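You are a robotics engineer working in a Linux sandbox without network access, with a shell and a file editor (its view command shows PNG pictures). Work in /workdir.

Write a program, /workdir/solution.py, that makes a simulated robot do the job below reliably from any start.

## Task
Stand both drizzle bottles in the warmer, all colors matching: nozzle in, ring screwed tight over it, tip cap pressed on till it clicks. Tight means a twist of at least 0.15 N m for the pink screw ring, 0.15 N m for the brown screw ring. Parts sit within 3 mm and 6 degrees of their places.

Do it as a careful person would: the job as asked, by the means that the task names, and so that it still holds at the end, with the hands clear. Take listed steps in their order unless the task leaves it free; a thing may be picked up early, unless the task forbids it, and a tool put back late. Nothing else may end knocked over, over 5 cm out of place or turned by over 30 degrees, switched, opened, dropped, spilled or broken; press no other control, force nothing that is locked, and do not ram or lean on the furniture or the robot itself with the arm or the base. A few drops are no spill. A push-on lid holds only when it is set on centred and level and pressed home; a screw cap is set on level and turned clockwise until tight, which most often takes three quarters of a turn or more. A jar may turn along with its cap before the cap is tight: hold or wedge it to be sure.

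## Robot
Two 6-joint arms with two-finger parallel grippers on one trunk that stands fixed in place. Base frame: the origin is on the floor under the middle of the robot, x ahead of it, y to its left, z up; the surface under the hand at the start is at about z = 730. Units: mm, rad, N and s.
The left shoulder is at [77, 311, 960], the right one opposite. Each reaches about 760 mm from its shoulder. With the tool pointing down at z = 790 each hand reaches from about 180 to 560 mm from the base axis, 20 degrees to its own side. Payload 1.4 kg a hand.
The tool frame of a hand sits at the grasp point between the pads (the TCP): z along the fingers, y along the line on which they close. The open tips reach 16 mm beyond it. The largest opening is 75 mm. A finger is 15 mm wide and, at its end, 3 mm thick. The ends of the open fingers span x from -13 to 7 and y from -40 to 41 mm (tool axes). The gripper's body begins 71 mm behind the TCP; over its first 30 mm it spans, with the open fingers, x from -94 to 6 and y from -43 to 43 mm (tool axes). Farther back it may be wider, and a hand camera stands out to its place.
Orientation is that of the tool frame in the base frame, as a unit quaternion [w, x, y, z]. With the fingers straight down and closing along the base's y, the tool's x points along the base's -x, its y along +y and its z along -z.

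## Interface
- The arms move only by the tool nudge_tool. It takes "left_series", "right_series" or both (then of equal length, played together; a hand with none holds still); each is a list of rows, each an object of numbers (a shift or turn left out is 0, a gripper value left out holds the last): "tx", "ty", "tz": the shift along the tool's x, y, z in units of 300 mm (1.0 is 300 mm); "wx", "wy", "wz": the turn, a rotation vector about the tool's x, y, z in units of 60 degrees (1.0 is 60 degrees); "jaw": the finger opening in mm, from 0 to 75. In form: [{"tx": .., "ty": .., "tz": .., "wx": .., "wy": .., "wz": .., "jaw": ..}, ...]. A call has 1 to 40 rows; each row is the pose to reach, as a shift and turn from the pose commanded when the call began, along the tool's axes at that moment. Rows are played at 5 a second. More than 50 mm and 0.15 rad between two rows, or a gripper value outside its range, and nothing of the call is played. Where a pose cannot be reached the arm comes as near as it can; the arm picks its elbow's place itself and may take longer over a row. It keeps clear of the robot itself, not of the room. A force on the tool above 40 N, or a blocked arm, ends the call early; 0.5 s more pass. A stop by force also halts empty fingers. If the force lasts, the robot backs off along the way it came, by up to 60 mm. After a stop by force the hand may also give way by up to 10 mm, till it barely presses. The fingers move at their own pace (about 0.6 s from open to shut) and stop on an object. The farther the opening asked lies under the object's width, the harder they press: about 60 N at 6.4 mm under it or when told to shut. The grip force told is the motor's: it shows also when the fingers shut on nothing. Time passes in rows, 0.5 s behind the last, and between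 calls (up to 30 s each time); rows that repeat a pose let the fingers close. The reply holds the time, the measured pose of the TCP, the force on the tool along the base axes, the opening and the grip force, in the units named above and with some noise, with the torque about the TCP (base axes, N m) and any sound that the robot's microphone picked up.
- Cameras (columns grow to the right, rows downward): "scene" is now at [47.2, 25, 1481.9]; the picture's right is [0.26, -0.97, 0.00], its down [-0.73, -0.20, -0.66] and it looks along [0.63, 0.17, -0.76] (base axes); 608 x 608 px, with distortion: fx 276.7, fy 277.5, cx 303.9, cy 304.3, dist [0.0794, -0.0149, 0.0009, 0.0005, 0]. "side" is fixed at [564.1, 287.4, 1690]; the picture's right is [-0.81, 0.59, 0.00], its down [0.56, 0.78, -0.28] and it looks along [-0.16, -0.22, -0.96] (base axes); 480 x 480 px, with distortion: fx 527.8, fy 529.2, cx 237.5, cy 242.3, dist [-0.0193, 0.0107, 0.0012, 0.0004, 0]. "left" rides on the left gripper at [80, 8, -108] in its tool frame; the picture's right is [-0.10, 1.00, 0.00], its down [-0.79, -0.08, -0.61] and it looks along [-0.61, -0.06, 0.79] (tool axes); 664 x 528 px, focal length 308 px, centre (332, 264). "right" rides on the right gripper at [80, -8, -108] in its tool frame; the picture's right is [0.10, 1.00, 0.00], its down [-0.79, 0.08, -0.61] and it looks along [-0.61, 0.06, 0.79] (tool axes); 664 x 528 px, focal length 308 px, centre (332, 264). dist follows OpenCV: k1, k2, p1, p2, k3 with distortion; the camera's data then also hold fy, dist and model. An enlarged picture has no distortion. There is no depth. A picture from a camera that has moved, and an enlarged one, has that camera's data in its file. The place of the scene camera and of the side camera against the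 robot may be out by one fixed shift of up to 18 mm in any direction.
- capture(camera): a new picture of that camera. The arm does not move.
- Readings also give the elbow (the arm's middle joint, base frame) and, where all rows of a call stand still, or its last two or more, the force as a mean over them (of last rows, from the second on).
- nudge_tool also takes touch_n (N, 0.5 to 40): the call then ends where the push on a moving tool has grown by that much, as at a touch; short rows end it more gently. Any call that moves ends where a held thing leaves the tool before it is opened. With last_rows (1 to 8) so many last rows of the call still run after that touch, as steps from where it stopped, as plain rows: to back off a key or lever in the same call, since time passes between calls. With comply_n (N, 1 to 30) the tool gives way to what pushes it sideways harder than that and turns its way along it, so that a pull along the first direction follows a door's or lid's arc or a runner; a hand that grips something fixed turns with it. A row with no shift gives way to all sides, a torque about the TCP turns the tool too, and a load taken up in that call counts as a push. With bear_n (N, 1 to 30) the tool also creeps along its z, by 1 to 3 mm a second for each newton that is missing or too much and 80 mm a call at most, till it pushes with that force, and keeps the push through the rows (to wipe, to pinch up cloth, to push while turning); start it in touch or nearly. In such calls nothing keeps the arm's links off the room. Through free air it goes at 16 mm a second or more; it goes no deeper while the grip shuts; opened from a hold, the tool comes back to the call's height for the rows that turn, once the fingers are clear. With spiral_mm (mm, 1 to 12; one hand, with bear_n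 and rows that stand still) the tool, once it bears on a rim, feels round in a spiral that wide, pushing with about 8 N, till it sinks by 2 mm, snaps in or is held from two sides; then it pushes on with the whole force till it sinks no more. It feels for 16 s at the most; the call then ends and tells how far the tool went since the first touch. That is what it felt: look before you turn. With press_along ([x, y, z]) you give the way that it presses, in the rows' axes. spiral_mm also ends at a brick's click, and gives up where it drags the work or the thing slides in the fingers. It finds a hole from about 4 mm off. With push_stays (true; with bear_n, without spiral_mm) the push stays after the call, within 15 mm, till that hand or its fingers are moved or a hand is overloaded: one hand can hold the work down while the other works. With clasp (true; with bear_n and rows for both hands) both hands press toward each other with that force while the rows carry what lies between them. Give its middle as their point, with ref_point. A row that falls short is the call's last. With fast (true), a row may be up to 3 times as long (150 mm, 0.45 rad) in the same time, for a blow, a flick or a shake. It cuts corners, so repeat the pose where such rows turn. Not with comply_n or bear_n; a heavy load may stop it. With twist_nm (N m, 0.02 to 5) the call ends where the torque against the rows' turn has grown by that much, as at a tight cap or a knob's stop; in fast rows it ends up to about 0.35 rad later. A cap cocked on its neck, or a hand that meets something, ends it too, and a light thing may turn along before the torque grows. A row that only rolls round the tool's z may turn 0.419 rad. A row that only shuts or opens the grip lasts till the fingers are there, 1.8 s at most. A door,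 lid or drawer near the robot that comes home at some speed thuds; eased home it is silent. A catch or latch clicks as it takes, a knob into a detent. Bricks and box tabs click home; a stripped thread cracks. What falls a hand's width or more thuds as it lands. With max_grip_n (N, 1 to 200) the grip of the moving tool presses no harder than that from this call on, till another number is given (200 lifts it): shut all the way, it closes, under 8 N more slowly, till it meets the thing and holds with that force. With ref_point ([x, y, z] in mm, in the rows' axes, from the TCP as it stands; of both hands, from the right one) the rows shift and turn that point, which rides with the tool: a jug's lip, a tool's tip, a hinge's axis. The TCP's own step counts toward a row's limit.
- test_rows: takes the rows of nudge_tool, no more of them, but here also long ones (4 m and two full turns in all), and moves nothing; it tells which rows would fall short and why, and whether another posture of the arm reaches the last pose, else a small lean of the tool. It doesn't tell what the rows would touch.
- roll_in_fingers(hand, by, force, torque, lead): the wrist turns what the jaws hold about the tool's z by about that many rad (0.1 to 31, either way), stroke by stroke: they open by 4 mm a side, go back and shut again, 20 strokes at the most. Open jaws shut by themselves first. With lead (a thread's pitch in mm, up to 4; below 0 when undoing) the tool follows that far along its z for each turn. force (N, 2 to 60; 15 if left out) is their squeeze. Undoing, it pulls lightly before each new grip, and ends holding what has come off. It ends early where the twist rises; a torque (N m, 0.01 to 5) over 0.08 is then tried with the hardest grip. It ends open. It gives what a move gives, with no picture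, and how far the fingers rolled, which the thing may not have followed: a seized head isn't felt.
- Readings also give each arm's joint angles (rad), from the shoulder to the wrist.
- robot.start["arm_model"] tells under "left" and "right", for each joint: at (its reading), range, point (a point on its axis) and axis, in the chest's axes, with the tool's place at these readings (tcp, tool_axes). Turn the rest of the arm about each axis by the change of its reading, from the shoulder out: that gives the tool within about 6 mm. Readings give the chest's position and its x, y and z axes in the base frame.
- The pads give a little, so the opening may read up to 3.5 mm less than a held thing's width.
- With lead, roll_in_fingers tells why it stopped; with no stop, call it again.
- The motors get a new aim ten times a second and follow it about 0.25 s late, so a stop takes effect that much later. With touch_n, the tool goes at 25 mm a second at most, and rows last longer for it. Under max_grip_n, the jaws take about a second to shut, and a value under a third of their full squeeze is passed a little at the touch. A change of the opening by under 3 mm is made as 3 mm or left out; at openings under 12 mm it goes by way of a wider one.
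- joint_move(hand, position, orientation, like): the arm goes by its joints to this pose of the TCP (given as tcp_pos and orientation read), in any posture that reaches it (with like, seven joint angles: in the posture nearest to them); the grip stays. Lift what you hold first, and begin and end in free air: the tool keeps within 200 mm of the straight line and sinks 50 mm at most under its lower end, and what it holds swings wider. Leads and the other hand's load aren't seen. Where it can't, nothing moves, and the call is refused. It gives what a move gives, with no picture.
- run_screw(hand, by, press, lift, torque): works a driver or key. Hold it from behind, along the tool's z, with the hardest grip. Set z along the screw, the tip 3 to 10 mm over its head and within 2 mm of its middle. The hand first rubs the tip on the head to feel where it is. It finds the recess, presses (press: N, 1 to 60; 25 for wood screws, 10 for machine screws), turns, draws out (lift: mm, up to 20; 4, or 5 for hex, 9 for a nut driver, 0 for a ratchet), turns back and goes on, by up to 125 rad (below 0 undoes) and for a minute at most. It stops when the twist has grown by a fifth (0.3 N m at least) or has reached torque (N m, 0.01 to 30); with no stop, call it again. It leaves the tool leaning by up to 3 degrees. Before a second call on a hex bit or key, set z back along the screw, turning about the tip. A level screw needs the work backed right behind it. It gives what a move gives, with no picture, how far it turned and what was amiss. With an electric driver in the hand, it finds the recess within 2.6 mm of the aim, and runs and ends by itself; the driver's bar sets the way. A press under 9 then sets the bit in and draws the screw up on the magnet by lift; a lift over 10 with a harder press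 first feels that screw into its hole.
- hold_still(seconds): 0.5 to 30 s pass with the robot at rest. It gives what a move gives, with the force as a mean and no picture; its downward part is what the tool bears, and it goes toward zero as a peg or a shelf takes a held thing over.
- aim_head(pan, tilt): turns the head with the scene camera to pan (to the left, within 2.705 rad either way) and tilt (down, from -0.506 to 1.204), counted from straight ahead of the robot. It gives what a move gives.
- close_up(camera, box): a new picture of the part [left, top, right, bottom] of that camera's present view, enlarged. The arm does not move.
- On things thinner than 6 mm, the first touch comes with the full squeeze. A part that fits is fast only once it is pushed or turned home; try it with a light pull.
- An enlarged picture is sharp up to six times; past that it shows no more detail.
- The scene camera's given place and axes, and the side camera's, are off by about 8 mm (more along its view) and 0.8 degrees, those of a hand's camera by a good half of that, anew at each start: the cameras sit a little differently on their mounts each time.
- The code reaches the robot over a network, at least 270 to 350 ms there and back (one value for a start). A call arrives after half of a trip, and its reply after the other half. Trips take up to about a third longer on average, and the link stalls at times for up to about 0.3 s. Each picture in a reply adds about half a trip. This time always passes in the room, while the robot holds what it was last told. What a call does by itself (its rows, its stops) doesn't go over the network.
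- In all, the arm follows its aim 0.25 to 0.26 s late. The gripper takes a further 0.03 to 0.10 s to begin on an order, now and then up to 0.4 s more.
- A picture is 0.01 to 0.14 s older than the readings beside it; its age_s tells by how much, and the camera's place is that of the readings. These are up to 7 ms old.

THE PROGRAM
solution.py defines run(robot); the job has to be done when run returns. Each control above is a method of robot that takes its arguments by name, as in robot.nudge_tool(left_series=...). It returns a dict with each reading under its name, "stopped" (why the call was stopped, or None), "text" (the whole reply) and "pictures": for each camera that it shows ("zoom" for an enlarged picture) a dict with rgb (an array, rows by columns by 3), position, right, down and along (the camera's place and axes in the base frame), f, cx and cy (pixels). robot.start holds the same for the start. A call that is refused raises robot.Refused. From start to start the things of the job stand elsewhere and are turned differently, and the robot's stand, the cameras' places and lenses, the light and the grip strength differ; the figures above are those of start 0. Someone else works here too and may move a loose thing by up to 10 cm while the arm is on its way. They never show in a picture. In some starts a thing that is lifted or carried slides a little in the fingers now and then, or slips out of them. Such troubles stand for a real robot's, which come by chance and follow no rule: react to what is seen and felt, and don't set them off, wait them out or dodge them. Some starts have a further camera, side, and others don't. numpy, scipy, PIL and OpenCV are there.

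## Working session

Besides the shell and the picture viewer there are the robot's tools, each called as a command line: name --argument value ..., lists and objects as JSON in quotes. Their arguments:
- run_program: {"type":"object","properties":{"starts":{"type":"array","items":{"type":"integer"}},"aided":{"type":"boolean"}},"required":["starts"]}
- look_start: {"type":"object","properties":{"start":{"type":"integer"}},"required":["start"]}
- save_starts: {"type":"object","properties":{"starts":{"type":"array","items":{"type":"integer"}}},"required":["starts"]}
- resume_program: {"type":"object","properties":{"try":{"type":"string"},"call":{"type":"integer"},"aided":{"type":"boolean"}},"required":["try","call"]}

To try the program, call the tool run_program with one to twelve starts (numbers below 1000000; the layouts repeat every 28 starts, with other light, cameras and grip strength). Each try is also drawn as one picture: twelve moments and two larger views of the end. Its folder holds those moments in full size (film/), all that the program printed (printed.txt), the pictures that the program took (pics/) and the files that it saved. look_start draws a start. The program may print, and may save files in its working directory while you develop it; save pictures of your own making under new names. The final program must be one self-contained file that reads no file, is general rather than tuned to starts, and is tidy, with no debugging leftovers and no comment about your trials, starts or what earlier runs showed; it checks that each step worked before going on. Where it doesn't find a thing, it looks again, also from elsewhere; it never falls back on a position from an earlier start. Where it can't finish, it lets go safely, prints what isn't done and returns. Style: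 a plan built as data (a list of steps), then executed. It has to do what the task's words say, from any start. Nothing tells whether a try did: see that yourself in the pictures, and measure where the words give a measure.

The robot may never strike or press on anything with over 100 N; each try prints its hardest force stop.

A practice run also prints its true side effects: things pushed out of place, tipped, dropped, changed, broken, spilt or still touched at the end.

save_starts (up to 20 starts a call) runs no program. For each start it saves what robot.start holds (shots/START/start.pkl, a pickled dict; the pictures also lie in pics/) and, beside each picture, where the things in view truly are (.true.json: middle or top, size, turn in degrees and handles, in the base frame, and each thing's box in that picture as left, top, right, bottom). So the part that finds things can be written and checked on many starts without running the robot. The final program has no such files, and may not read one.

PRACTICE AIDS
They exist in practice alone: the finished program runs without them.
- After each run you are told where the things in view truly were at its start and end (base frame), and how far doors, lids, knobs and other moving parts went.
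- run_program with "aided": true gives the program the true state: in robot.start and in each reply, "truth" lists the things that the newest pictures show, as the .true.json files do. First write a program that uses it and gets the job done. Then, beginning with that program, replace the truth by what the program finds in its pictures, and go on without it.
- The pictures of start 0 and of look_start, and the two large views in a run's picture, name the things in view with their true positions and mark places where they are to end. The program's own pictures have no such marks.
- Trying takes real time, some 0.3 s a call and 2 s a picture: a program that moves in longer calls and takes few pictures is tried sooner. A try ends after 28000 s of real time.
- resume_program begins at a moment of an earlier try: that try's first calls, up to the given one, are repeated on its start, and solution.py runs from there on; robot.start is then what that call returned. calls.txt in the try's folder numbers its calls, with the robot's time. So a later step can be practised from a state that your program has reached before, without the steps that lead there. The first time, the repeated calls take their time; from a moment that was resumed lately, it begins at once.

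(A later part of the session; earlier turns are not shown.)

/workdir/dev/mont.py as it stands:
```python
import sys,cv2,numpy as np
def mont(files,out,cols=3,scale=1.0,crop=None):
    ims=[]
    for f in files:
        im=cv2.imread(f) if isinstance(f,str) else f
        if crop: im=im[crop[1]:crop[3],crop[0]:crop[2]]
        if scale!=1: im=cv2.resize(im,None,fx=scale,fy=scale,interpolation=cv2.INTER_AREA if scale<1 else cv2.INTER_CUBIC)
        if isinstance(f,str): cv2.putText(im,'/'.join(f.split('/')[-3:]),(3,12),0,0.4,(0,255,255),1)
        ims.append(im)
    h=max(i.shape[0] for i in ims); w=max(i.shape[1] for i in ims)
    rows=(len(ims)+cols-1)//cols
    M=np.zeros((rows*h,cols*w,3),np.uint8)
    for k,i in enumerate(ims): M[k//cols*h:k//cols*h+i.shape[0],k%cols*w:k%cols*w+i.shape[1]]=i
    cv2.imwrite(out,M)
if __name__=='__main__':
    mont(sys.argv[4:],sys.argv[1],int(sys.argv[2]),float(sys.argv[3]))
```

```bash
cd /workdir && cat src/3_vision.py; cat dev/spy.py
```

```text
# ---------------------------------------------------------------------------- vision

Fit = namedtuple("Fit", "pose quality count weight")
CONTRASTS = np.array([[1 / 3, 1 / 3, 1 / 3], [1.2, -1.2, 0], [0.4, 0.4, -0.8]], np.float32)
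RAY_STEPS = np.r_[0.3:5:0.4, 5:30:1.0, 30:130:2.5]
TABLE_GRID = np.mgrid[230:750:60, -370:640:60, 0:1].reshape(3, -1).T


def soft_step(value, edge, width):
    return np.clip(0.5 + (value - edge) / (2 * width), 0, 1)


class View:
    """A picture without distortion and the pose of the camera that took it."""

    def __init__(self, picture, pose=None, table_tint=(0, 0)):
        self.image = cv2.GaussianBlur(picture["rgb"].astype(np.float32), (0, 0), 0.8)
        self.focal, self.centre = picture["f"], np.array([picture["cx"], picture["cy"]]) - 0.5
        if pose is None:
            u, _, v = np.linalg.svd(np.c_[picture["right"], picture["down"], picture["along"]])
            pose = frame(u @ v, picture["position"])
        self.place(pose)
        self.size = np.array(self.image.shape[1::-1])
        self.open = np.ones(self.image.shape[:2], np.uint8)
        light = np.log(cv2.GaussianBlur(self.image, (0, 0), 1.0) + 6)
        self.tint = light[..., [0, 2]] - light[..., [1]] - np.float32(table_tint)

    def place(self, pose):
        self.pose, self.eye = pose, pose[:3, 3]

    def local(self, points):
        return (np.asarray(points, float) - self.eye) @ self.pose[:3, :3]

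    def pixels(self, points):
        local = self.local(points)
        return local[..., :2] / np.maximum(local[..., 2:], 5) * self.focal + self.centre

    def shows(self, points, slack):
        """Whether all the points are in the picture, give or take so many millimetres."""
        beyond = abs(self.pixels(points) - self.size / 2) - self.size / 2
        return self.local(points)[:, 2].min() > 40 and beyond.max() < slack * self.scale(points[0])

    def scale(self, point):
        """Pixels to a millimetre at that point."""
        return self.focal / max(self.local(point)[2], 5)

    def at_height(self, pixel, z):
        ray = self.pose[:3, :3] @ np.r_[(pixel - self.centre) / self.focal, 1]
        return self.eye + ray * (z - self.eye[2]) / min(ray[2], -0.05)

    def silhouette(self, pieces, pose, corner=(0, 0), zoom=1.0, size=None):
        mask = np.zeros((self.size if size is None else size)[::-1], np.uint8)
        for piece in pieces:
            pixels = (self.pixels(apply(pose, piece)) - corner) * zoom
            hull = cv2.convexHull(np.rint(np.clip(pixels, -2e4, 2e4) * 8).astype(np.int32))
            cv2.fillConvexPoly(mask, hull, 1, shift=3)
        return mask

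    def hide(self, pieces, pose, margin=5):
        self.open &= 1 - cv2.dilate(self.silhouette(pieces, pose), np.ones((2 * margin + 1,) * 2, np.uint8))

    def without(self, colours):
        """This view with whatever has one of these colours hidden."""
        view = copy(self)
        coloured = np.uint8(sum(map(self.colour, colours)) > 0.5)
        view.open = self.open & (1 - cv2.dilate(coloured, np.ones((3, 3), np.uint8)))
        return view

    def colour(self, name):
        """How much each pixel has this colour, judged by its tint against the table's."""
        red, blue, green = self.tint[..., 0], self.tint[..., 1], self.image[..., 1]
        light, bluish = green / np.percentile(green, 80), soft_step(blue, 0.1, 0.03)
        pink = soft_step(red + blue, 0.44, 0.08) * bluish
        brown = soft_step(red - 0.45 * light, 0.12, 0.05) * (1 - bluish) * (1 - soft_step(light, 0.7, 0.1))
        cream = soft_step(red, 0.06, 0.04) * (1 - pink - brown) * soft_step(light, 0.3, 0.1)
        return {"pink": pink, "brown": brown, "cream": cream, "table": 1 - soft_step(red, 0.09, 0.03)}[name]

    def share(self, name, pieces):
        """The share of the unhidden part of a silhouette that has this colour."""
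        seen = (self.silhouette(pieces, np.eye(4)) & self.open) > 0
        return self.colour(name)[seen].mean() if seen.any() else 0.0

    def profiles(self, edges, reach):
        """Edge strength across each edge sample that is in view: those samples, normals, strengths."""
        pixel = self.pixels(edges[:, :3])
        shown = ((pixel > 4) & (pixel < self.size - 5)).all(1) & (self.local(edges[:, :3])[:, 2] > 10)
        shown[shown] = self.open[tuple(pixel[shown, ::-1].astype(int).T)] > 0
        edges, pixel = edges[shown], pixel[shown]
        if len(edges) < 12:
            return None
        along = unit(self.pixels(edges[:, :3] + 0.05 * edges[:, 3:]) - pixel + 1e-9)
        normal = along[:, ::-1] * (1, -1)
        across = pixel[:, None] + np.arange(-reach - 1, reach + 2)[:, None] * normal[:, None]
        rgb = sum(cv2.remap(self.image, (across + k * along[:, None]).astype(np.float32), None,
                            cv2.INTER_LINEAR, borderMode=cv2.BORDER_REPLICATE) for k in (-2, 0, 2)) / 3
        light = gaussian_filter1d(rgb.mean(2), 4, axis=1, mode="nearest")[:, 1:-1]
        return edges[:, :3], normal, norm((rgb[:, 2:] - rgb[:, :-2]) @ CONTRASTS.T, axis=2) / (light + 25)

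    def slopes(self, points, normal, about):
        """How far edge samples move along their normals for a step of their shape."""
        local = self.local(points)
        by_shift = np.c_[normal / local[:, 2:], -(normal * local[:, :2]).sum(1) / local[:, 2] ** 2]
        by_shift = self.focal * by_shift @ self.pose[:3, :3].T
        return np.c_[by_shift, np.cross(points - about, by_shift)]


def visible_edges(view, shape, pose, others):
    """The shape's edge samples, in its own frame, that neither it nor the other things cover."""
    edges = shape.edges(apply(inv(pose), view.eye))
    points = apply(pose, edges[:, :3])
    rays = points[:, None] + RAY_STEPS[:, None] * unit(view.eye - points)[:, None]
    covered = shape.inside(apply(inv(pose), rays)).any(1)
    for other in others:
        if norm(rays[::7, ::5] - other.middle, axis=2).min() < other.shape.radius + other.shape.height:
            covered |= other.shape.inside(apply(inv(other.pose), rays)).any(1)
    return edges[~covered]


def placed(pose, edges):
    return np.c_[apply(pose, edges[:, :3]), edges[:, 3:] @ pose[:3, :3].T]


def search_edges(view, edges_at, pose, middle, spread):
    """A coarse pose, from many trial steps within the spread scored by the edges they land on."""
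    random, spread = np.random.default_rng(0), np.array(spread, float)
    for _ in range(5):
        about, edges = apply(pose, middle), placed(pose, edges_at(pose))
        seen = view.profiles(edges, 1)
        if seen is None:
            break
        slopes = view.slopes(*seen[:2], about)
        blur = np.sqrt(np.mean(slopes ** 2 @ spread ** 2))
        reach = int(min(3 * blur + 4, 200))
        strength = view.profiles(edges, reach)[2]
        strength = np.maximum(strength - gaussian_filter1d(strength, 6, axis=1), 0)
        strength = gaussian_filter1d(strength / (strength + 0.03), max(blur / 8, 0.8), axis=1)
        steps = np.vstack([np.zeros(6), random.normal(size=(3000, 6)) * spread])
        for scatter in (0.3, 0.18, 0.1, 0.06):
            landed = np.clip(np.rint(steps @ slopes.T).astype(int) + reach, 0, 2 * reach)
            score = strength[np.arange(len(slopes)), landed].mean(1)
            best = steps[np.argsort(-score * np.exp(-0.01 * ((steps / spread) ** 2).sum(1)))[:30]]
            steps = np.vstack([best, np.repeat(best, 40, 0) + random.normal(size=(1200, 6)) * spread * scatter])
        pose, spread = stepped(pose, best[0], about), spread * 0.4
        if blur < 4:
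            break
    return pose


def nearest_peaks(strength, tolerance):
    """For each profile, the offset and strength of a strong edge near its middle."""
    offsets = np.arange(strength.shape[1] - 2) - (strength.shape[1] // 2 - 1)
    inner, rows = strength[:, 1:-1], np.arange(len(strength))
    peak = (inner >= strength[:, :-2]) & (inner >= strength[:, 2:])
    best = (peak * np.sqrt(inner) * np.exp(-0.5 * (offsets / tolerance) ** 2)).argmax(1)
    before, top, after = (strength[rows, best + k] for k in range(3))
    fraction = np.clip(0.5 * (before - after) / np.minimum(before - 2 * top + after, -1e-9), -0.5, 0.5)
    return offsets[best] + fraction, top * peak[rows, best]


def fit_edges(view, edges_at, guess, middle, spread):
    """The pose near the guess at which the edges lie best on those of the picture.

    Its quality is the share of edge samples that found an edge, in the direction where that is least.
    """
    pose, prior = search_edges(view, edges_at, guess, middle, spread), 0.1 / np.square(spread)
    for tolerance in (4, 3, 2, 1.5, 1.5, 1.2):
        about = apply(pose, middle)
        seen = view.profiles(placed(pose, edges_at(pose)), int(3 * tolerance) + 2)
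        if seen is None:
            return Fit(guess, 0.0, 0, np.zeros((6, 6)))
        slopes = view.slopes(*seen[:2], about)
        offset, strength = nearest_peaks(seen[2], tolerance)
        pull, step = prior * step_between(pose, guess, middle), np.zeros(6)
        for _ in range(6):
            trust = strength ** 2 / (strength ** 2 + 0.04 ** 2)
            trust /= (1 + ((offset - slopes @ step) / (0.5 * tolerance)) ** 2) ** 2
            weight = (slopes * trust[:, None]).T @ slopes
            step = np.linalg.solve(weight + np.diag(prior), slopes.T @ (trust * offset) + pull)
        pose = stepped(pose, step, about)
    matched = (abs(offset - slopes @ step) < 1.3) & (strength > 0.025)
    normal = seen[1]
    shares = np.linalg.eigvals(np.linalg.solve(normal.T @ normal + np.eye(2), normal[matched].T @ normal[matched]))
    return Fit(pose, shares.real.min(), len(matched), weight)


def match_colour(view, thing, colour_map, pose, reach):
    """Slide the thing's silhouette over a colour map: its score and pose where it fits best."""
    shape, middle = thing.shape, apply(pose, thing.shape.middle)
    outline = view.pixels(apply(pose, np.vstack(shape.pieces)))
    zoom = min(1.0, 44 / np.ptp(outline, axis=0).max())
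    slack = int(reach * view.scale(middle) * zoom) + 1
    corner, size = outline.min(0) - 7 / zoom, (np.ptp(outline, axis=0) * zoom + 15).astype(int)
    whole = view.silhouette(shape.pieces, pose, corner, zoom, size)
    face = view.silhouette([shape.pieces[0][:4]], pose, corner, zoom, size) if thing.kind == "warmer" else whole
    band = cv2.dilate(whole, cv2.getStructuringElement(cv2.MORPH_ELLIPSE, (11, 11))) - whole
    window = np.float32([[zoom, 0, slack - corner[0] * zoom], [0, zoom, slack - corner[1] * zoom]])
    coloured, shown = (cv2.warpAffine(layer, window, tuple(map(int, size + 2 * slack)))
                       for layer in (colour_map * view.open, np.float32(view.open)))

    def mean(mask):
        hits, count = (cv2.matchTemplate(layer, np.float32(mask), cv2.TM_CCORR) for layer in (coloured, shown))
        return hits / np.maximum(count, 0.5 * mask.sum() + 1)

    _, score, _, best = cv2.minMaxLoc(mean(face) - mean(band))
    pixel = view.pixels(middle) + (np.array(best) - slack) / zoom
    return score, moved(pose, view.at_height(pixel, middle[2]) - middle)


def fit_thing(view, thing, guess, shift, tilt, yaw, others=()):
    """Fit a thing's edges near a guess that may be out by about this shift, tilt and yaw."""
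    spins = isinstance(thing.shape, Lathe) and abs(guess[2, 2]) > 0.9
    return fit_edges(view, lambda pose: visible_edges(view, thing.shape, pose, others),
                     guess, thing.shape.middle, [shift] * 3 + [tilt, tilt, 1e-4 if spins else yaw])


def likely_poses(view, thing, tip):
    """Scores and poses at this lean, best first, at which the thing's silhouette matches its colour."""
    shape, colour_map, trials, best = thing.shape, view.colour(thing.colour), [], []
    lying = 0 < tip < 180
    rests = [on_level(shape, frame(turn(Z * yaw) @ turn(Y * tip * DEG)), Z * thing.foot_z)
             for yaw in (np.arange(0, 360, 20) * DEG if lying else shape.yaws)]
    for place in TABLE_GRID:
        middle = apply(rests[0], shape.middle) + place
        pixel, reach = view.pixels(middle), 40 * view.scale(middle)
        (left, top), (right, bottom) = np.clip([pixel - reach, pixel + reach], 0, view.size).astype(int)
        if view.shows(middle[None], 15) and colour_map[top:bottom, left:right].sum() > 0.03 * reach ** 2:
            trials += [match_colour(view, thing, colour_map, moved(rest, place), 38) for rest in rests]
    for score, guess in sorted(trials, key=lambda trial: -trial[0]):
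        middle = apply(guess, shape.middle)
        if score > 0.35 and len(best) < 5 and all(norm(apply(pose, shape.middle) - middle) > 22 for _, pose in best):
            for flip in (0, 180) if lying else (0,):
                near = (turned(guess, Z * (flip + yaw) * DEG, middle) for yaw in (-7, 0, 7))
                best.append(max((match_colour(view, thing, colour_map, pose, 15) for pose in near),
                                key=lambda trial: trial[0]))
    return best


def spot(view, thing, doubt):
    """Look all over a view, whose level is in this doubt, for a thing at rest: its pose or None."""
    view, shape = view.without(colour for colour in COLOURS if colour != thing.colour), thing.shape
    best, needed = None, 1.38
    for tip in shape.leans if thing.astray else (0,):
        for score, guess in likely_poses(view, thing, tip):
            if score > max(0.5, needed - 0.97) and view.shows(apply(guess, np.vstack(shape.pieces)), 8):
                fit = fit_thing(view, thing, guess, 3 + 100 * doubt, doubt, 6 * DEG)
                if fit.quality > max(0.6, needed - score) and fit.count > 40:
                    middle = view.at_height(view.pixels(apply(fit.pose, shape.middle)), apply(guess, shape.middle)[2])
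                    rotation = turn(Z * (heading(fit.pose[:3, 1]) - np.pi / 2)) @ turn(Y * tip * DEG)
                    best, needed = frame(rotation, middle - rotation @ shape.middle), score + fit.quality
    return best


def label_order(view, warmer):
    """1 if the view shows the pink label at the warmer's +x end, -1 if at the other, 0 if unclear."""
    side = 1 if apply(inv(warmer.pose), view.eye)[1] > 0 else -1
    blues = []
    for end in (1, -1):
        label = warmer.shape.labels[end, side]
        mask = (view.silhouette([0.3 * label.mean(0) + 0.7 * label], warmer.pose) & view.open) > 0
        if mask.sum() < 150 or np.median(view.tint[mask, 0]) < 0.12:
            return 0
        blues.append(np.median(view.tint[mask, 1]))
    return int(np.sign(blues[0] - blues[1])) if abs(blues[0] - blues[1]) > 0.1 else 0


import sys,os,pickle,traceback;sys.path.insert(0,'/workdir/dev')
import numpy as np,cv2,main as m
np.set_printoptions(precision=1,suppress=True,linewidth=200)
KEEP=('tcp_pos','orientation','ft_force','mean force','moment','opening','grasp_force','joint angles','elbow')
STD={h+'_'+k for h in('left','right') for k in KEEP}|{'text','clock','chest position','chest axes','head pan, tilt','truth','pictures','stopped','arm_model'}|{h+" joints allow a turn about the tool's z of" for h in('left','right')}
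class Spy:
    n=0;truth={};pic=None;clock=0;step=0;skip=0
    def __init__(s,r): s.r=r;s.start=r.start;s.Refused=r.Refused;s.note(r.start)
    def note(s,r):
        for t in r.get('truth') or []: Spy.truth[t['name']]=t
    def __getattr__(s,name):
        def f(**kw):
            r=getattr(s.r,name)(**kw);Spy.n+=1;s.note(r);Spy.clock=r.get('clock',Spy.clock)
            x={k:v for k,v in r.items() if k not in STD and not k.startswith('stopped in')}
            if name not in('close_up','capture') and(x or r.get('stopped')): say('     !',name,(r.get('stopped') or '')[:110],x)
            if r.get('pictures'): Spy.pic=list(r['pictures'].values())[0]
            return r
        return f
def say(*a): print(Spy.n,*a,file=open('dbg.txt','a'))
NAME={'warmer':'bottle warmer','bottle':'%s drizzle bottle','nozzle':'%s nozzle','ring':'%s screw ring','cap':'%s tip cap'}
def tr(t):
    n=NAME[t.kind];return Spy.truth.get(n%t.colour if '%' in n else n)
def true_pose(t):
    x=tr(t);return m.frame(m.turn(m.Z*np.radians(x['yaw'])),x['centre'][:2]+[x['foot_top_z'][0]])
def overlay(view,edges,fit,text):
    im=cv2.cvtColor((255*(view.image/255.)**.65).astype(np.uint8),cv2.COLOR_RGB2BGR);im[view.open==0,0]//=2
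    seen=view.profiles(m.placed(fit.pose,edges),5)
    if seen is not None:
        off,st=m.nearest_peaks(seen[2],1.2)
        for u,g in zip(view.pixels(seen[0]),(abs(off)<1.3)&(st>.025)): cv2.circle(im,tuple(np.rint(u).astype(int)),1,(0,255,0) if g else(0,0,255),-1)
    cv2.putText(im,text,(4,18),0,.6,(0,255,255),2);return im
_fit=m.fit_edges
def fit_edges(view,edges_at,guess,middle,spread):
    f=_fit(view,edges_at,guess,middle,spread);fr=sys._getframe(1);who=str(fr.f_locals.get('thing','fingers'));by='<'.join([x.name for x in traceback.extract_stack(fr.f_back)[::-1] if x.name not in('g','<genexpr>')][:2])
    if by.startswith('spot'): return f
    d=m.step_between(guess,f.pose,middle)
    say(f'   fit {who} ({by}) q={f.quality:.2f} n={f.count} at',f.pose[:3,3],'moved',d[:3],np.degrees(d[3:]),'lean %.1f'%np.degrees(m.lean(f.pose)))
    os.makedirs('fits',exist_ok=True);cv2.imwrite(f'fits/{Spy.n:03d}_{who.replace(" ","_")}.jpg',overlay(view,edges_at(f.pose),f,f'{f.quality:.2f}'.rjust(45)),[cv2.IMWRITE_JPEG_QUALITY,80])
    return f
m.fit_edges=fit_edges
_settle=m.Arm.settle
def settle(s,goal,point=m.PINCH,*a,**kw):
    n=Spy.n;e0=m.step_between(s.tool,goal,point)[:3];_settle(s,goal,point,*a,**kw);e=m.step_between(s.tool,goal,point);say('   settle',e0,'->',e[:3],np.degrees(e[3:]),'in',Spy.n-n)
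m.Arm.settle=settle
def keep(job,name):
    r=job.link.robot;job.link.robot=None;job.view=None;pickle.dump((job,Spy.n,Spy.truth),open(f'{name}.pkl','wb'));job.link.robot=r;say('== kept',name)
def restore(path,robot):
    job,Spy.n,Spy.truth=pickle.load(open(path,'rb'));job.link.robot=robot;return job
_follow=m.Arm.follow
def follow(s,poses,force=None,**kw):
    q0,a0,n=s.joints,s.aim,len(poses);r=_follow(s,poses,force,**kw)
    pickle.dump(dict(call=Spy.n,side=s.side,q0=q0,a0=a0,q1=s.joints,a1=s.aim,goal=s.inverse(poses[-1])-s.offsets,lead=s.lead,bend=s.bend(s.joints,force),n=n,force=force,held=str(s.held),anch=s.anchored,by=sys._getframe(2).f_code.co_name),open('moves.pkl','ab'))
    return r
m.Arm.follow=follow

def brief(t):
    x=tr(t);return x and f"true {t}: {x['centre']} yaw {x['yaw']} tilt {x['tilt']} z {x['foot_top_z']}"
_carry=m.carry_out
def carry_out(job,step):
    Spy.step+=1
    if Spy.step<=Spy.skip: return True
    keep(job,f'step{Spy.step}');say('== STEP',Spy.step,m.worded(job,step),'t=%.0f'%Spy.clock);p=m.subject(job,step)
    ok=_carry(job,step);say('== END',ok,p and brief(p),'offsets',job.left.offsets*1e3,job.right.offsets*1e3);return ok
m.carry_out=carry_out
def _print(*a):
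    say('>>>',*a);print(*a)
    if sys.exc_info()[0] not in(None,m.Setback): say(traceback.format_exc())
m.print=_print
def wrap(cls,name,show):
    f=getattr(cls,name)
    def g(s,*a,**k):
        r=f(s,*a,**k);say('  ',name,*show(s,r,*a));return r
    setattr(cls,name,g)
wrap(m.Job,'lower',lambda s,r,arm,seat,a,b:['%.1f of %.0f..%.0f'%(r,a,b),'off',(arm.held.pose-seat)[:2,3],'F',arm.reading('mean force')])
wrap(m.Job,'grasp',lambda s,r,arm,p,pose:[arm.side,p,arm.jaw,arm.reading('grasp_force'),'tilt %.0f'%(180-np.degrees(m.lean(arm.tool))),'askew %.0f'%np.degrees(m.wrapped(m.heading(-arm.tool[:3,0])-arm.outward(arm.tool[:3,3]))),brief(p)])
wrap(m.Job,'bears_twist',lambda s,r,arm,ring,drag:[r,'twist %.2f drag %.2f'%(arm.twist,drag)])
wrap(m.Job,'best_grip',lambda s,r,arm,p,*a:[arm.side,p,'%.1f'%r[0],'tilt %.0f'%(180-np.degrees(m.lean(r[1])))])
wrap(m.Job,'righting_grip',lambda s,r,arm,p,*a:[arm.side,p,'%.1f'%r[0],r[1] is not None and 'tilt %.0f'%np.degrees(-np.arcsin(r[1][2,0]))])
wrap(m.Job,'locate',lambda s,r,arm,p:[arm.side,p,p.middle,'lean %.0f'%np.degrees(m.lean(p.pose)),brief(p)])
wrap(m.Job,'fits_seat',lambda s,r,p,h:[p,r,m.apply(m.inv(s.seat(p)),p.pose[:3,3]),'lean %.1f'%np.degrees(m.lean(p.pose))])
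DROPS={}
_play=m.Arm.play
def play(s,aims,jaw=None,**kw):
    # practice only: let go in mid-carry to make a fallen part
    up=sys._getframe(3)
    if s.held and str(s.held) in DROPS and len(aims)>8 and up.f_code.co_name=='travel' and up.f_back.f_code.co_name=='aim_at_seat':
        k=max(1,int(len(aims)*DROPS.pop(str(s.held))));_play(s,aims[:k],jaw,**kw);w=s.jaw;say('DROP',s.held,s.held.pose[:3,3])
        s.link.call('nudge_tool',**{s.side+'_series':[{'jaw':min(75,w+14)}]*3});s.link.call('nudge_tool',**{s.side+'_series':[{'jaw':0}]*3})
        return _play(s,[s.aim])
    return _play(s,aims,jaw,**kw)
m.Arm.play=play
wrap(m.Job,'release',lambda s,r,arm:[arm.side,'tips',m.apply(arm.tool,m.PINCH)])
wrap(m.Job,'survey',lambda s,r,w:[f'{t}{t.pose[:2,3]}' for t in w])
def dumping(name):
    f=getattr(m.Job,name)
    def g(s,arm,*a,**k):
        r,rd=s.link.robot,s.link.readings;s.link.robot=None;s.link.readings={x:y for x,y in rd.items() if x not in('pictures','text','arm_model')}
        lens=[x.lens for x in s.arms]
        for x in s.arms: x.lens=m.copy(x.lens);x.lens.image=x.lens.tint=x.lens.open=None
        blob=pickle.dumps((s,arm,a));s.link.robot,s.link.readings=r,rd
        for x,l in zip(s.arms,lens): x.lens=l
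        try: return f(s,arm,*a,**k)
        finally:
            os.makedirs('st',exist_ok=True);p=dict(Spy.pic);p['rgb']=cv2.imencode('.png',p['rgb'])[1];pickle.dump((name,blob,p,dict(Spy.truth)),open(f'st/{Spy.n:03d}_{name}.pkl','wb'))
    g.__name__=name;setattr(m.Job,name,g)
dumping('sight');dumping('sight_held')
def main(robot,resume=None,step=0,drops={}):
    DROPS.update(drops)
    try:
        robot=Spy(robot)
        if resume:
            job=restore(f'/workdir/runs/{resume}/step{step}.pkl',robot);m.Job.__new__=lambda c,r=None:job if r else object.__new__(c);m.Job.__init__=lambda s,r:None;Spy.skip=step-1
        m.run(robot)
    except Exception: say(traceback.format_exc());print('CRASH')
```

```bash
cd /workdir && sed -i "s/'F',arm.reading('mean force')/'F',arm.reading('ft_force')/" dev/spy.py && cat dev/dr.py && cat solution.py && ls runs | tail -12 && python3 dev/dr.py 021 | cut -c1-170 | head -150
```

```text
import sys,glob,re
for d in sorted(glob.glob(f'/workdir/runs/{sys.argv[1]}*')):
    print('##',d.split('/')[-1]);last=None;on=False;cnt={}
    for l in open(d+'/dbg.txt'):
        l=re.sub(r' +',' ',re.sub(r'Setback \(.*?\)','',l.rstrip()));l=re.sub(r' z \[.*?\]','',l)
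        if 'DROP' in l or 'slipped' in l: on=True
        if '== END True' in l: on=False
        if 'slipped' in l: continue
        if '>>>' in l or 'Error' in l or on and re.search(r'DROP|locate (left|right)|righting| survey ',l) and ' fit ' not in l:
            l=re.sub(r'true \w+ \w+:','true',l);k=re.sub(r'[-\d. ]+','',l);cnt[k]=cnt.get(k,0)+1
            if cnt[k]<=3: print(l[:130])
import sys;sys.path.insert(0,'/workdir/dev')
import spy
def run(robot): spy.main(robot,drops={'pink bottle':.45,'brown bottle':.3,'brown nozzle':.45,'pink nozzle':.35,'pink ring':.45,'brown ring':.35,'pink cap':.45,'brown cap':.3})
020_start21
020_start22
020_start23
020_start24
020_start25
020_start26
020_start27
020_start3
020_start4
021_start19
021_start24
021_start5
## 021_start19
35 DROP brown bottle [507.3 382. 861.1]
43 locate left brown bottle [507.9 384.7 809.7] lean 0 true [519.0, 383.0, 788.0] yaw -87.0 tilt 0
46 locate left brown bottle [507.7 387.3 809.1] lean 0 true [519.0, 383.0, 788.0] yaw -87.0 tilt 0
92 DROP pink bottle [497.3 280.6 791.6]
107 survey pink bottle[431.2 230.7]
110 locate left pink bottle [375. 282.4 756.9] lean 90 true [404.0, 270.0, 754.0] yaw 94.0 tilt 90
110 righting_grip left pink bottle 5.2 tilt 42
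135 locate left pink bottle [338.3 -12.1 808.3] lean 0 true [349.0, -12.0, 784.0] yaw -128.0 tilt 0
138 locate left pink bottle [338.1 -11.9 807.4] lean 0 true [349.0, -12.0, 784.0] yaw -128.0 tilt 0
182 DROP brown nozzle [491.8 -40. 829.9]
191 locate right brown nozzle [464.6 -46.6 735.5] lean 106 true [475.0, -37.0, 744.0] yaw 67.0 tilt 110
191 righting_grip right brown nozzle -1.0 False
194 locate right brown ring [478.1 -70. 742.9] lean 0 true [461.0, -67.0, 742.0] yaw 93.0 tilt 0
219 locate right brown nozzle [497.4 -41. 740.8] lean 110 true [475.0, -37.0, 744.0] yaw 67.0 tilt 110
219 righting_grip right brown nozzle 4.6 tilt 42
222 locate right pink nozzle [543. -68.4 754.3] lean 0 true [522.0, -64.0, 755.0] yaw 94.0 tilt 0
250 locate right brown nozzle [498.5 -38.9 741.4] lean 110 true [475.0, -37.0, 744.0] yaw 67.0 tilt 110
250 righting_grip right brown nozzle 5.3 tilt 28
275 righting_grip right brown nozzle 5.0 tilt 28
304 locate left brown nozzle [ 303. -149.5 753.6] lean 0 true [315.0, -148.0, 751.0] yaw 152.0 tilt 0
344 DROP pink nozzle [322.4 130.1 805. ]
352 locate left pink nozzle [289.5 63.7 742.9] lean 110 true [301.0, 60.0, 740.0] yaw 154.0 tilt 110
352 righting_grip left pink nozzle 5.1 tilt -15
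369 >>> KeyError (put the pink nozzle in its bottle): 'left_mean force'
KeyError: 'left_mean force'
375 >>> : nudge_tool was refused: row 39 steps farther than a row can; nothing moved
383 >>> KeyError (put the pink nozzle in its bottle): 'left_mean force'
KeyError: 'left_mean force'
393 >>> : the pink nozzle does not come to rest on the table
404 >>> KeyError (screw the brown ring tight): 'left_mean force'
KeyError: 'left_mean force'
412 >>> : a pose is out of the left arm's reach
416 >>> : nudge_tool was refused: row 1 steps farther than a row can; nothing moved
420 >>> : a pose is out of the left arm's reach
428 >>> KeyError (screw the brown ring tight): 'left_mean force'
439 >>> KeyError (take the hands clear): 'left_mean force'
446 >>> : the pink nozzle does not come to rest on the table
453 >>> : the pink nozzle does not come to rest on the table
460 >>> KeyError (take the hands clear): 'left_mean force'
501 survey pink nozzle[176. 196.3]
504 locate left pink nozzle [187.8 186.1 743.9] lean 111 true [202.0, 185.0, 740.0] yaw 83.0 tilt 110
504 righting_grip left pink nozzle 5.7 tilt -15
526 >>> : the fingers missed the pink nozzle and shut to 0 mm
532 locate left pink nozzle [188.1 186.3 743.4] lean 111 true [202.0, 185.0, 740.0] yaw 83.0 tilt 110
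532 righting_grip left pink nozzle 5.7 tilt -15
570 >>> : the fingers missed the pink nozzle and shut to 0 mm
584 survey pink nozzle[176.1 196.3]
586 >>> : the pink nozzle is not seen from the left hand
589 locate left brown ring [300.6 -9.5 740.6] lean 0 true [313.0, -8.0, 738.0] yaw 91.0 tilt 0
622 >>> : the fingers missed the brown ring and shut to 0 mm
647 >>> : nudge_tool was refused: row 12 steps farther than a row can; nothing moved
647 >>> Not done: put the pink nozzle in its bottle; screw the brown ring tight; screw the pink ring tight; press the brown cap on
## 021_start24
35 DROP pink bottle [553.2 200.1 794.1]
101 >>> : not found: pink bottle
162 >>> : not found: pink bottle
223 >>> : not found: pink bottle
287 locate left brown bottle [533.2 323.7 807.1] lean 0 true [527.0, 327.0, 788.0] yaw -84.0 tilt 0
300 DROP brown bottle [529.7 321.9 849.5]
310 locate left brown bottle [444.1 313.1 753.3] lean 90 true [432.0, 335.0, 754.0] yaw -165.0 tilt 90
310 righting_grip left brown bottle 4.8 tilt -34
335 locate left brown bottle [338.1 -15.2 807.4] lean 0 true [334.0, -9.0, 784.0] yaw -141.0 tilt 0
390 DROP brown nozzle [510.5 -74.1 849.5]
399 locate right brown nozzle [401.8 -33.2 755.3] lean 3 true [408.0, -39.0, 751.0] yaw 71.0 tilt 0
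403 locate left brown nozzle [413.8 -45.4 751.9] lean 0 true [408.0, -39.0, 751.0] yaw 71.0 tilt 0
445 DROP brown ring [ 466.9 -142.9 901. ]
454 locate right brown ring [ 454.1 -132.9 740. ] lean 3 true [459.0, -140.0, 742.0] yaw 100.0 tilt 0
458 locate left brown ring [ 464.3 -143.6 742.8] lean 0 true [459.0, -140.0, 742.0] yaw 100.0 tilt 0
582 DROP brown cap [337.7 -20.7 820.9]
590 locate left brown cap [339.4 -22.7 735.3] lean 179 true [331.0, -17.0, 741.0] yaw 146.0 tilt 0
590 righting_grip left brown cap 5.0 tilt 38
615 locate left brown cap [341.7 -8.8 736.3] lean 179 true [333.0, -4.0, 741.0] yaw -141.0 tilt 0
615 righting_grip left brown cap 5.1 tilt 38
640 locate left brown cap [340.8 -8.5 741. ] lean 1 true [334.0, -5.0, 741.0] yaw -70.0 tilt 0
980 >>> Not done: stand the pink bottle in its pocket; put the pink nozzle in its bottle; screw the pink ring tight; press the pin
## 021_start5
34 DROP pink bottle [555.4 233.6 801.5]
42 locate left pink bottle [553.8 235.1 805.8] lean 0 true [559.0, 231.0, 784.0] yaw -87.0 tilt 0
45 locate left pink bottle [553.5 235.1 806.3] lean 0 true [559.0, 231.0, 784.0] yaw -87.0 tilt 0
90 DROP brown bottle [482.2 391.6 790. ]
98 locate left brown bottle [482.6 390.2 808.8] lean 0 true [484.0, 388.0, 788.0] yaw -74.0 tilt 0
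101 locate left brown bottle [482.5 391.5 808.6] lean 0 true [484.0, 388.0, 788.0] yaw -74.0 tilt 0
147 DROP pink nozzle [516.8 -2. 815.9]
156 locate right pink nozzle [518.9 3.1 760.2] lean 1 true [517.0, -5.0, 755.0] yaw 97.0 tilt 0
160 locate left pink nozzle [514.3 -5. 755.6] lean 0 true [517.0, -5.0, 755.0] yaw 97.0 tilt 0
200 DROP brown nozzle [471.5 25.5 845.7]
208 locate left brown nozzle [403.1 -4.4 739.6] lean 111 true [404.0, -6.0, 740.0] yaw -48.0 tilt 110
208 righting_grip left brown nozzle 3.5 tilt -15
236 locate left brown nozzle [338.1 -19.1 750.4] lean 53 true [340.0, -19.0, 751.0] yaw 1.0 tilt 52
236 righting_grip left brown nozzle 5.1 tilt -15
261 locate left brown nozzle [343.2 -18.9 752.1] lean 0 true [346.0, -18.0, 751.0] yaw -60.0 tilt 0
306 DROP pink ring [ 474.4 -129.1 903.6]
315 locate right pink ring [ 478.2 -126.5 744.9] lean 1 true [476.0, -132.0, 742.0] yaw 96.0 tilt 0
319 locate left pink ring [ 472.3 -131.9 743. ] lean 0 true [476.0, -132.0, 742.0] yaw 96.0 tilt 0
422 DROP brown ring [455.6 -20.9 888.1]
431 locate right brown ring [458.3 -17.8 746.3] lean 1 true [456.0, -25.0, 742.0] yaw 94.0 tilt 0
435 locate left brown ring [453.5 -23.5 741.1] lean 0 true [456.0, -25.0, 742.0] yaw 94.0 tilt 0
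529 DROP pink cap [534.9 2.4 844.3]
537 locate left pink cap [533.8 1.4 742.3] lean 180 true [535.0, -2.0, 745.0] yaw 114.0 tilt 0
537 righting_grip left pink cap 5.5 tilt 38
565 locate left pink cap [336.5 -7.1 740.5] lean 180 true [338.0, -10.0, 741.0] yaw 174.0 tilt 0
565 righting_grip left pink cap 5.5 tilt 38
590 locate left pink cap [339.8 -7.5 740.6] lean 180 true [342.0, -10.0, 741.0] yaw -115.0 tilt 0
590 righting_grip left pink cap 5.5 tilt 38
673 >>> : the pink cap is not where it was
684 >>> : the pink cap is not where it was
695 >>> : the pink cap is not where it was
736 locate left brown cap [ 524.2 -106. 743. ] lean 0 true [524.0, -109.0, 745.0] yaw 97.0 tilt 0
748 DROP brown cap [525.4 -73.2 806.6]
757 locate right brown cap [528.6 -70.6 745.8] lean 179 true [526.0, -78.0, 745.0] yaw 100.0 tilt 0
757 righting_grip right brown cap 3.6 tilt -38
779 >>> : the fingers missed the brown cap and shut to 0 mm
784 locate right brown cap [531.3 -62.4 748.5] lean 1 true [529.0, -70.0, 745.0] yaw 89.0 tilt 0
788 locate left brown cap [527.7 -68.4 742.1] lean 0 true [529.0, -70.0, 745.0] yaw 89.0 tilt 0
934 >>> Not done: press the pink cap on
```

```bash
cd /workdir && awk '$1>=525 && $1<=700' runs/021_start5/dbg.txt | cut -c1-190 | head -90; ls runs/021_start5/fits | grep pink_cap | tr '\n' ' '
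```

```text
525    settle [-0.9  0.6 -6.4] -> [-0.7 -1.4  0.6] [-0.2  0.1 -0.1] in 4
526    grasp left pink cap 17.7 33.2 tilt 30 askew -24 true pink cap: [523.0, -79.0, 745.0] yaw 95.0 tilt 0 z [734.0, 756.0]
528    fit pink cap (sight_held<pick) q=0.89 n=66 at [524.  -76.1 754.8] moved [1.8 0.5 0.4] [-0.4  0.1  0. ] lean 0.8
529 DROP pink cap [534.9   2.4 844.3]
530      ! nudge_tool  {'heard': 'thud'}
532 >>> Setback (press the pink cap on): the pink cap has slipped out of the fingers
537    fit pink cap (sight<locate) q=0.95 n=103 at [533.7   1.4 753.1] moved [ 0.6 -0.5 -1.5] [-0.  -0.2 -0. ] lean 179.8
537    fit pink cap (sight<locate) q=0.80 n=139 at [533.6   1.5 733.3] moved [ 0.5 -0.3  0.3] [ 0.1 -0.3 -0. ] lean 0.3
537    locate left pink cap [533.8   1.4 742.3] lean 180 true pink cap: [535.0, -2.0, 745.0] yaw 114.0 tilt 0 z [734.0, 755.0]
537    righting_grip left pink cap 5.5 tilt 38
539    fit pink cap (sight<follow_part) q=0.80 n=105 at [533.1   0.7 753.1] moved [-0.6 -0.7  0. ] [-0.2 -0.2  0. ] lean 179.6
541    fit pink cap (sight<follow_part) q=0.60 n=117 at [533.1   1.3 753.4] moved [0.  0.6 0.3] [-0.1 -0.2  0. ] lean 179.3
543    fit pink cap (sight<follow_part) q=0.53 n=119 at [533.4   0.9 752.8] moved [ 0.2 -0.4 -0.6] [ 0.2  0.5 -0. ] lean 179.9
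547    settle [ 1.3 -0.5 -4.8] -> [-1.1  0.6 -1.5] [0.  0.2 0.2] in 4
548    grasp left pink cap 18.3 21.0 tilt 38 askew 12 true pink cap: [535.0, -2.0, 745.0] yaw 115.0 tilt 0 z [734.0, 756.0]
550    fit pink cap (sight_held<pick) q=0.50 n=64 at [530.6   3.2 773.9] moved [-2.7  1.5  1.5] [-1.2 -2.7 -0. ] lean 176.9
550    fit pink cap (sight_held<pick) q=0.52 n=64 at [530.6   3.2 773.9] moved [-2.7  1.5  1.5] [-1.2 -2.7 -0. ] lean 176.9
550    fit pink cap (sight_held<pick) q=0.52 n=64 at [530.6   3.2 773.9] moved [-2.7  1.5  1.5] [-1.2 -2.7 -0. ] lean 176.9
550    fit pink cap (sight_held<pick) q=0.52 n=64 at [530.6   3.2 773.9] moved [-2.7  1.5  1.5] [-1.2 -2.7 -0. ] lean 176.9
553    fit pink cap (sight_held<set_down) q=0.65 n=65 at [333.8  -9.3 793.6] moved [-0.6 -0.3 -0.1] [ 1.  -0.9  0. ] lean 178.8
553    fit pink cap (sight_held<set_down) q=0.65 n=65 at [333.8  -9.3 793.6] moved [-0.6 -0.3 -0.1] [ 0.9 -0.9  0. ] lean 178.8
553    fit pink cap (sight_held<set_down) q=0.65 n=65 at [333.8  -9.3 793.6] moved [-0.6 -0.3 -0.1] [ 0.9 -0.9  0. ] lean 178.8
553    fit pink cap (sight_held<set_down) q=0.65 n=65 at [333.8  -9.3 793.6] moved [-0.6 -0.3 -0.1] [ 1.  -0.9  0. ] lean 178.8
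558    lower -0.4 of 14..-22 off [0. 1.] F [-1.5 -1.6  9. ]
560    release left tips [339.9  -5.5 737.4]
565    fit pink cap (sight<locate) q=0.96 n=102 at [336.5  -7.  751.3] moved [ 1.4 -1.9 -3.3] [-0.4  0.2 -0. ] lean 179.6
565    fit pink cap (sight<locate) q=0.89 n=138 at [336.4  -7.1 731.4] moved [ 1.4 -1.8 -1.6] [-0.3  0.3 -0. ] lean 0.4
565    locate left pink cap [336.5  -7.1 740.5] lean 180 true pink cap: [338.0, -10.0, 741.0] yaw 174.0 tilt 0 z [730.0, 751.0]
565    righting_grip left pink cap 5.5 tilt 38
567    fit pink cap (sight<follow_part) q=0.82 n=111 at [335.   -8.5 750.7] moved [-1.5 -1.5 -0.6] [-0.2 -0.4  0. ] lean 179.4
569    fit pink cap (sight<follow_part) q=0.62 n=117 at [334.8  -8.5 750.3] moved [-0.1 -0.1 -0.4] [-0.1 -0.2  0. ] lean 179.2
571    fit pink cap (sight<follow_part) q=0.52 n=120 at [335.1  -9.  749.8] moved [ 0.2 -0.4 -0.5] [ 0.5  0.3 -0. ] lean 179.8
572    settle [ 1.3 -2.  -1.4] -> [-0.8 -0.2  1.2] [-0.3 -0.2  0.1] in 1
573    grasp left pink cap 18.3 20.9 tilt 38 askew 8 true pink cap: [339.0, -10.0, 741.0] yaw 173.0 tilt 1 z [730.0, 752.0]
575    fit pink cap (sight_held<pick) q=0.59 n=62 at [335.2  -8.5 773.3] moved [-1.2  2.   1.8] [-1.4 -2.4 -0. ] lean 176.7
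575    fit pink cap (sight_held<pick) q=0.59 n=62 at [335.2  -8.5 773.3] moved [-1.2  2.1  1.8] [-1.4 -2.4 -0. ] lean 176.7
575    fit pink cap (sight_held<pick) q=0.59 n=62 at [335.2  -8.5 773.3] moved [-1.3  2.1  1.8] [-1.4 -2.4 -0. ] lean 176.7
575    fit pink cap (sight_held<pick) q=0.59 n=62 at [335.2  -8.5 773.3] moved [-1.3  2.1  1.8] [-1.4 -2.4 -0. ] lean 176.7
578    fit pink cap (sight_held<set_down) q=0.62 n=62 at [336.1 -10.7 796.4] moved [ 0.3  0.2 -0.1] [ 0.  -0.1  0. ] lean 179.3
578    fit pink cap (sight_held<set_down) q=0.62 n=62 at [336.1 -10.7 796.4] moved [ 0.3  0.2 -0.1] [ 0.  -0.1  0. ] lean 179.3
578    fit pink cap (sight_held<set_down) q=0.62 n=62 at [336.1 -10.7 796.4] moved [ 0.3  0.2 -0.1] [ 0.1 -0.1  0. ] lean 179.3
578    fit pink cap (sight_held<set_down) q=0.18 n=80 at [350.7  -2.8 788.9] moved [12.8  7.5 -7.4] [-3.4 10.8  0. ] lean 168.7
583    lower 0.1 of 14..-22 off [0.8 0.4] F [-1.5  0.7  5.4]
585    release left tips [341.2  -6.8 734.7]
590    fit pink cap (sight<locate) q=0.96 n=102 at [339.8  -7.4 751.4] moved [ 1.4 -1.9 -3.2] [-0.4  0.2 -0. ] lean 179.6
590    fit pink cap (sight<locate) q=0.89 n=138 at [339.7  -7.5 731.4] moved [ 1.4 -1.8 -1.6] [-0.4  0.2 -0. ] lean 0.4
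590    locate left pink cap [339.8  -7.5 740.6] lean 180 true pink cap: [342.0, -10.0, 741.0] yaw -115.0 tilt 0 z [730.0, 751.0]
590    righting_grip left pink cap 5.5 tilt 38
592    fit pink cap (sight<follow_part) q=0.81 n=111 at [338.5  -9.  750.9] moved [-1.3 -1.6 -0.5] [-0.2 -0.4  0. ] lean 179.4
594    fit pink cap (sight<follow_part) q=0.59 n=117 at [338.3  -8.9 750.4] moved [-0.2  0.1 -0.4] [-0.  -0.1  0. ] lean 179.3
596    fit pink cap (sight<follow_part) q=0.55 n=119 at [339.   -9.7 750. ] moved [ 0.7 -0.7 -0.5] [ 0.5  0.3 -0. ] lean 179.9
598    settle [ 1.7 -1.7 -3.8] -> [-0.4  0.2  0.3] [ 0.1  0.  -0.2] in 2
599    grasp left pink cap 18.0 21.1 tilt 37 askew 8 true pink cap: [342.0, -10.0, 741.0] yaw -114.0 tilt 0 z [730.0, 752.0]
601    fit pink cap (sight_held<pick) q=0.60 n=59 at [337.4  -5.1 772.1] moved [-1.7  3.1  1.7] [-2.1 -2.1  0. ] lean 176.8
601    fit pink cap (sight_held<pick) q=0.60 n=59 at [337.4  -5.1 772.1] moved [-1.7  3.1  1.7] [-2.1 -2.1  0. ] lean 176.8
601    fit pink cap (sight_held<pick) q=0.28 n=80 at [350.2 -16.6 765.6] moved [ 9.6 -6.8 -4.7] [5.9 5.6 0. ] lean 172.1
601    fit pink cap (sight_held<pick) q=0.66 n=59 at [337.4  -5.1 772.1] moved [-1.7  3.1  1.7] [-2.1 -2.1  0. ] lean 176.8
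604    fit pink cap (sight_held<set_down) q=0.64 n=59 at [334.8  -9.4 793.9] moved [ 0.3  0.1 -0.1] [ 0.1 -0.  -0. ] lean 179.1
604    fit pink cap (sight_held<set_down) q=0.64 n=59 at [334.8  -9.4 793.9] moved [ 0.3  0.1 -0.1] [ 0.1 -0.  -0. ] lean 179.1
604    fit pink cap (sight_held<set_down) q=0.64 n=59 at [334.7  -9.4 793.9] moved [ 0.3  0.1 -0.1] [ 0.1 -0.  -0. ] lean 179.1
604    fit pink cap (sight_held<set_down) q=0.15 n=60 at [334.9  -9.3 794.8] moved [-0.5 -0.3  0.8] [-3.   4.8  0. ] lean 174.1
609    lower 0.0 of 14..-22 off [ 0.7 -0.8] F [-1.6  1.6  6.5]
611    release left tips [337.5 -10.8 734.7]
616    fit pink cap (sight<locate) q=0.96 n=103 at [339.8  -9.2 751.5] moved [ 1.4 -1.8 -3.1] [-0.4  0.2 -0. ] lean 179.6
616    fit pink cap (sight<locate) q=0.87 n=139 at [339.7  -9.3 731.5] moved [ 1.4 -1.8 -1.5] [-0.3  0.2 -0. ] lean 0.4
616    locate left pink cap [339.8  -9.2 740.7] lean 180 true pink cap: [341.0, -12.0, 741.0] yaw -43.0 tilt 0 z [730.0, 751.0]
616    righting_grip left pink cap 5.5 tilt 38
618    fit pink cap (sight<follow_part) q=0.82 n=111 at [338.6 -10.8 750.5] moved [-1.1 -1.6 -1. ] [-0.1 -0.5  0. ] lean 179.4
620    fit pink cap (sight<follow_part) q=0.63 n=117 at [338.1 -10.6 750.3] moved [-0.5  0.1 -0.2] [-0.1 -0.  -0. ] lean 179.3
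622    fit pink cap (sight<follow_part) q=0.53 n=119 at [338.8 -11.5 749.8] moved [ 0.6 -0.8 -0.5] [ 0.7  0.3 -0. ] lean 179.9
623    settle [ 1.5 -0.9 -3.3] -> [-1.  -0.1 -0. ] [-0.1  0.3 -0.1] in 1
624    grasp left pink cap 18.3 21.1 tilt 38 askew 7 true pink cap: [342.0, -12.0, 741.0] yaw -43.0 tilt 1 z [730.0, 752.0]
626    fit pink cap (sight_held<pick) q=0.52 n=65 at [336.6  -9.  772.5] moved [-1.8  2.7  1.9] [-1.7 -2.5  0. ] lean 177.0
626    fit pink cap (sight_held<pick) q=0.52 n=65 at [336.6  -9.  772.5] moved [-1.8  2.8  1.9] [-1.7 -2.5  0. ] lean 177.0
626    fit pink cap (sight_held<pick) q=0.52 n=65 at [336.5  -9.  772.6] moved [-1.8  2.8  1.9] [-1.7 -2.5  0. ] lean 177.0
626    fit pink cap (sight_held<pick) q=0.52 n=65 at [336.6  -9.  772.5] moved [-1.8  2.8  1.9] [-1.7 -2.5  0. ] lean 177.0
629    fit pink cap (sight_held<set_down) q=0.60 n=65 at [335.3 -10.5 796.2] moved [ 0.2  0.1 -0.1] [ 0.  -0.1 -0. ] lean 179.3
629    fit pink cap (sight_held<set_down) q=0.55 n=65 at [335.3 -10.5 796.2] moved [ 0.2  0.1 -0.1] [ 0.  -0.1 -0. ] lean 179.3
629    fit pink cap (sight_held<set_down) q=0.60 n=65 at [335.3 -10.5 796.2] moved [ 0.2  0.1 -0.1] [ 0.  -0.1 -0. ] lean 179.3
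629    fit pink cap (sight_held<set_down) q=0.55 n=65 at [335.3 -10.5 796.2] moved [ 0.2  0.1 -0.1] [ 0.  -0.1 -0. ] lean 179.3
634    lower -0.4 of 14..-22 off [ 0.6 -0.3] F [-1.5  0.3  7.3]
636    release left tips [342.9  -6.  736.9]
641    fit pink cap (sight<locate) q=0.96 n=103 at [339.8  -7.8 751.9] moved [ 1.2 -1.6 -2.7] [-0.5  0.1 -0. ] lean 179.5
641    fit pink cap (sight<locate) q=0.87 n=139 at [339.7  -7.9 731.9] moved [ 1.2 -1.5 -1.1] [-0.5  0.2 -0. ] lean 0.5
641    locate left pink cap [339.8  -7.9 741.1] lean 179 true pink cap: [342.0, -10.0, 741.0] yaw 29.0 tilt 0 z [730.0, 751.0]
641    righting_grip left pink cap 5.5 tilt 38
643    fit pink cap (sight<follow_part) q=0.81 n=105 at [338.5  -9.  750.8] moved [-1.2 -1.2 -1.1] [-0.  -0.3  0. ] lean 179.4
645    fit pink cap (sight<follow_part) q=0.61 n=117 at [338.3  -8.7 750.4] moved [-0.2  0.2 -0.4] [-0.1 -0.1 -0. ] lean 179.2
647    fit pink cap (sight<follow_part) q=0.53 n=119 at [338.6  -9.7 749.8] moved [ 0.3 -0.9 -0.5] [ 0.5  0.3 -0. ] lean 179.8
649    settle [ 2.2 -3.  -2.5] -> [-1.1 -0.  -1. ] [ 0.1  0.1 -0.1] in 2
515_pink_cap.jpg 517_pink_cap.jpg 519_pink_cap.jpg 521_pink_cap.jpg 528_pink_cap.jpg 537_pink_cap.jpg 539_pink_cap.jpg 541_pink_cap.jpg 543_pink_cap.jpg 550_pink_cap.jpg 553_pink_cap.jpg 565_pink_cap.jpg 567_pink_cap.jpg 569_pink_cap.jpg 571_pink_cap.jpg 575_pink_cap.jpg 578_pink_cap.jpg 590_pink_cap.jpg 592_pink_cap.jpg 594_pink_cap.jpg 596_pink_cap.jpg 601_pink_cap.jpg 604_pink_cap.jpg 616_pink_cap.jpg 618_pink_cap.jpg 620_pink_cap.jpg 622_pink_cap.jpg 626_pink_cap.jpg 629_pink_cap.jpg 641_pink_cap.jpg 643_pink_cap.jpg 645_pink_cap.jpg 647_pink_cap.jpg 652_pink_cap.jpg 655_pink_cap.jpg 667_pink_cap.jpg 669_pink_cap.jpg 671_pink_cap.jpg 673_pink_cap.jpg 678_pink_cap.jpg 680_pink_cap.jpg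 682_pink_cap.jpg 684_pink_cap.jpg 689_pink_cap.jpg 691_pink_cap.jpg 693_pink_cap.jpg 695_pink_cap.jpg 700_pink_cap.jpg 702_pink_cap.jpg 704_pink_cap.jpg 706_pink_cap.jpg 710_pink_cap.jpg 713_pink_cap.jpg 725_pink_cap.jpg 727_pink_cap.jpg 729_pink_cap.jpg 731_pink_cap.jpg 828_pink_cap.jpg 830_pink_cap.jpg 832_pink_cap.jpg 834_pink_cap.jpg 839_pink_cap.jpg 842_pink_cap.jpg 854_pink_cap.jpg 856_pink_cap.jpg 858_pink_cap.jpg 860_pink_cap.jpg 866_pink_cap.jpg 869_pink_cap.jpg 881_pink_cap.jpg 883_pink_cap.jpg 885_pink_cap.jpg 887_pink_cap.jpg 892_pink_cap.jpg 894_pink_cap.jpg 896_pink_cap.jpg 898_pink_cap.jpg 903_pink_cap.jpg 905_pink_cap.jpg 907_pink_cap.jpg 909_pink_cap.jpg 914_pink_cap.jpg 916_pink_cap.jpg 918_pink_cap.jpg 920_pink_cap.jpg 925_pink_cap.jpg 927_pink_cap.jpg 929_pink_cap.jpg 931_pink_cap.jpg 
```

```bash
cd /workdir && grep -E "locate (left|right) (pink|brown) (cap|ring).*tilt ([1-9][0-9]+)" runs/0{19,21}*/dbg.txt | cut -c1-200 | head -20; python3 dev/mont.py /tmp/m.png 4 0.5 runs/021_start5/fits/{515,537,539,543}_pink_cap.jpg
```

```text
runs/019_start7/dbg.txt:465    locate right pink cap [ 769.  -236.2  738.3] lean 89 true pink cap: [781.0, -235.0, 739.0] yaw -27.0 tilt 90 z [726.0, 752.0]
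runs/019_start7/dbg.txt:469    locate right pink cap [ 771.5 -240.3  740.9] lean 91 true pink cap: [781.0, -235.0, 739.0] yaw -27.0 tilt 90 z [726.0, 752.0]
runs/019_start7/dbg.txt:473    locate right pink cap [ 770.2 -240.5  739.1] lean 91 true pink cap: [781.0, -235.0, 739.0] yaw -27.0 tilt 90 z [726.0, 752.0]
runs/019_start7/dbg.txt:477    locate right pink cap [ 770.7 -239.2  739.3] lean 91 true pink cap: [781.0, -235.0, 739.0] yaw -27.0 tilt 90 z [726.0, 752.0]
```

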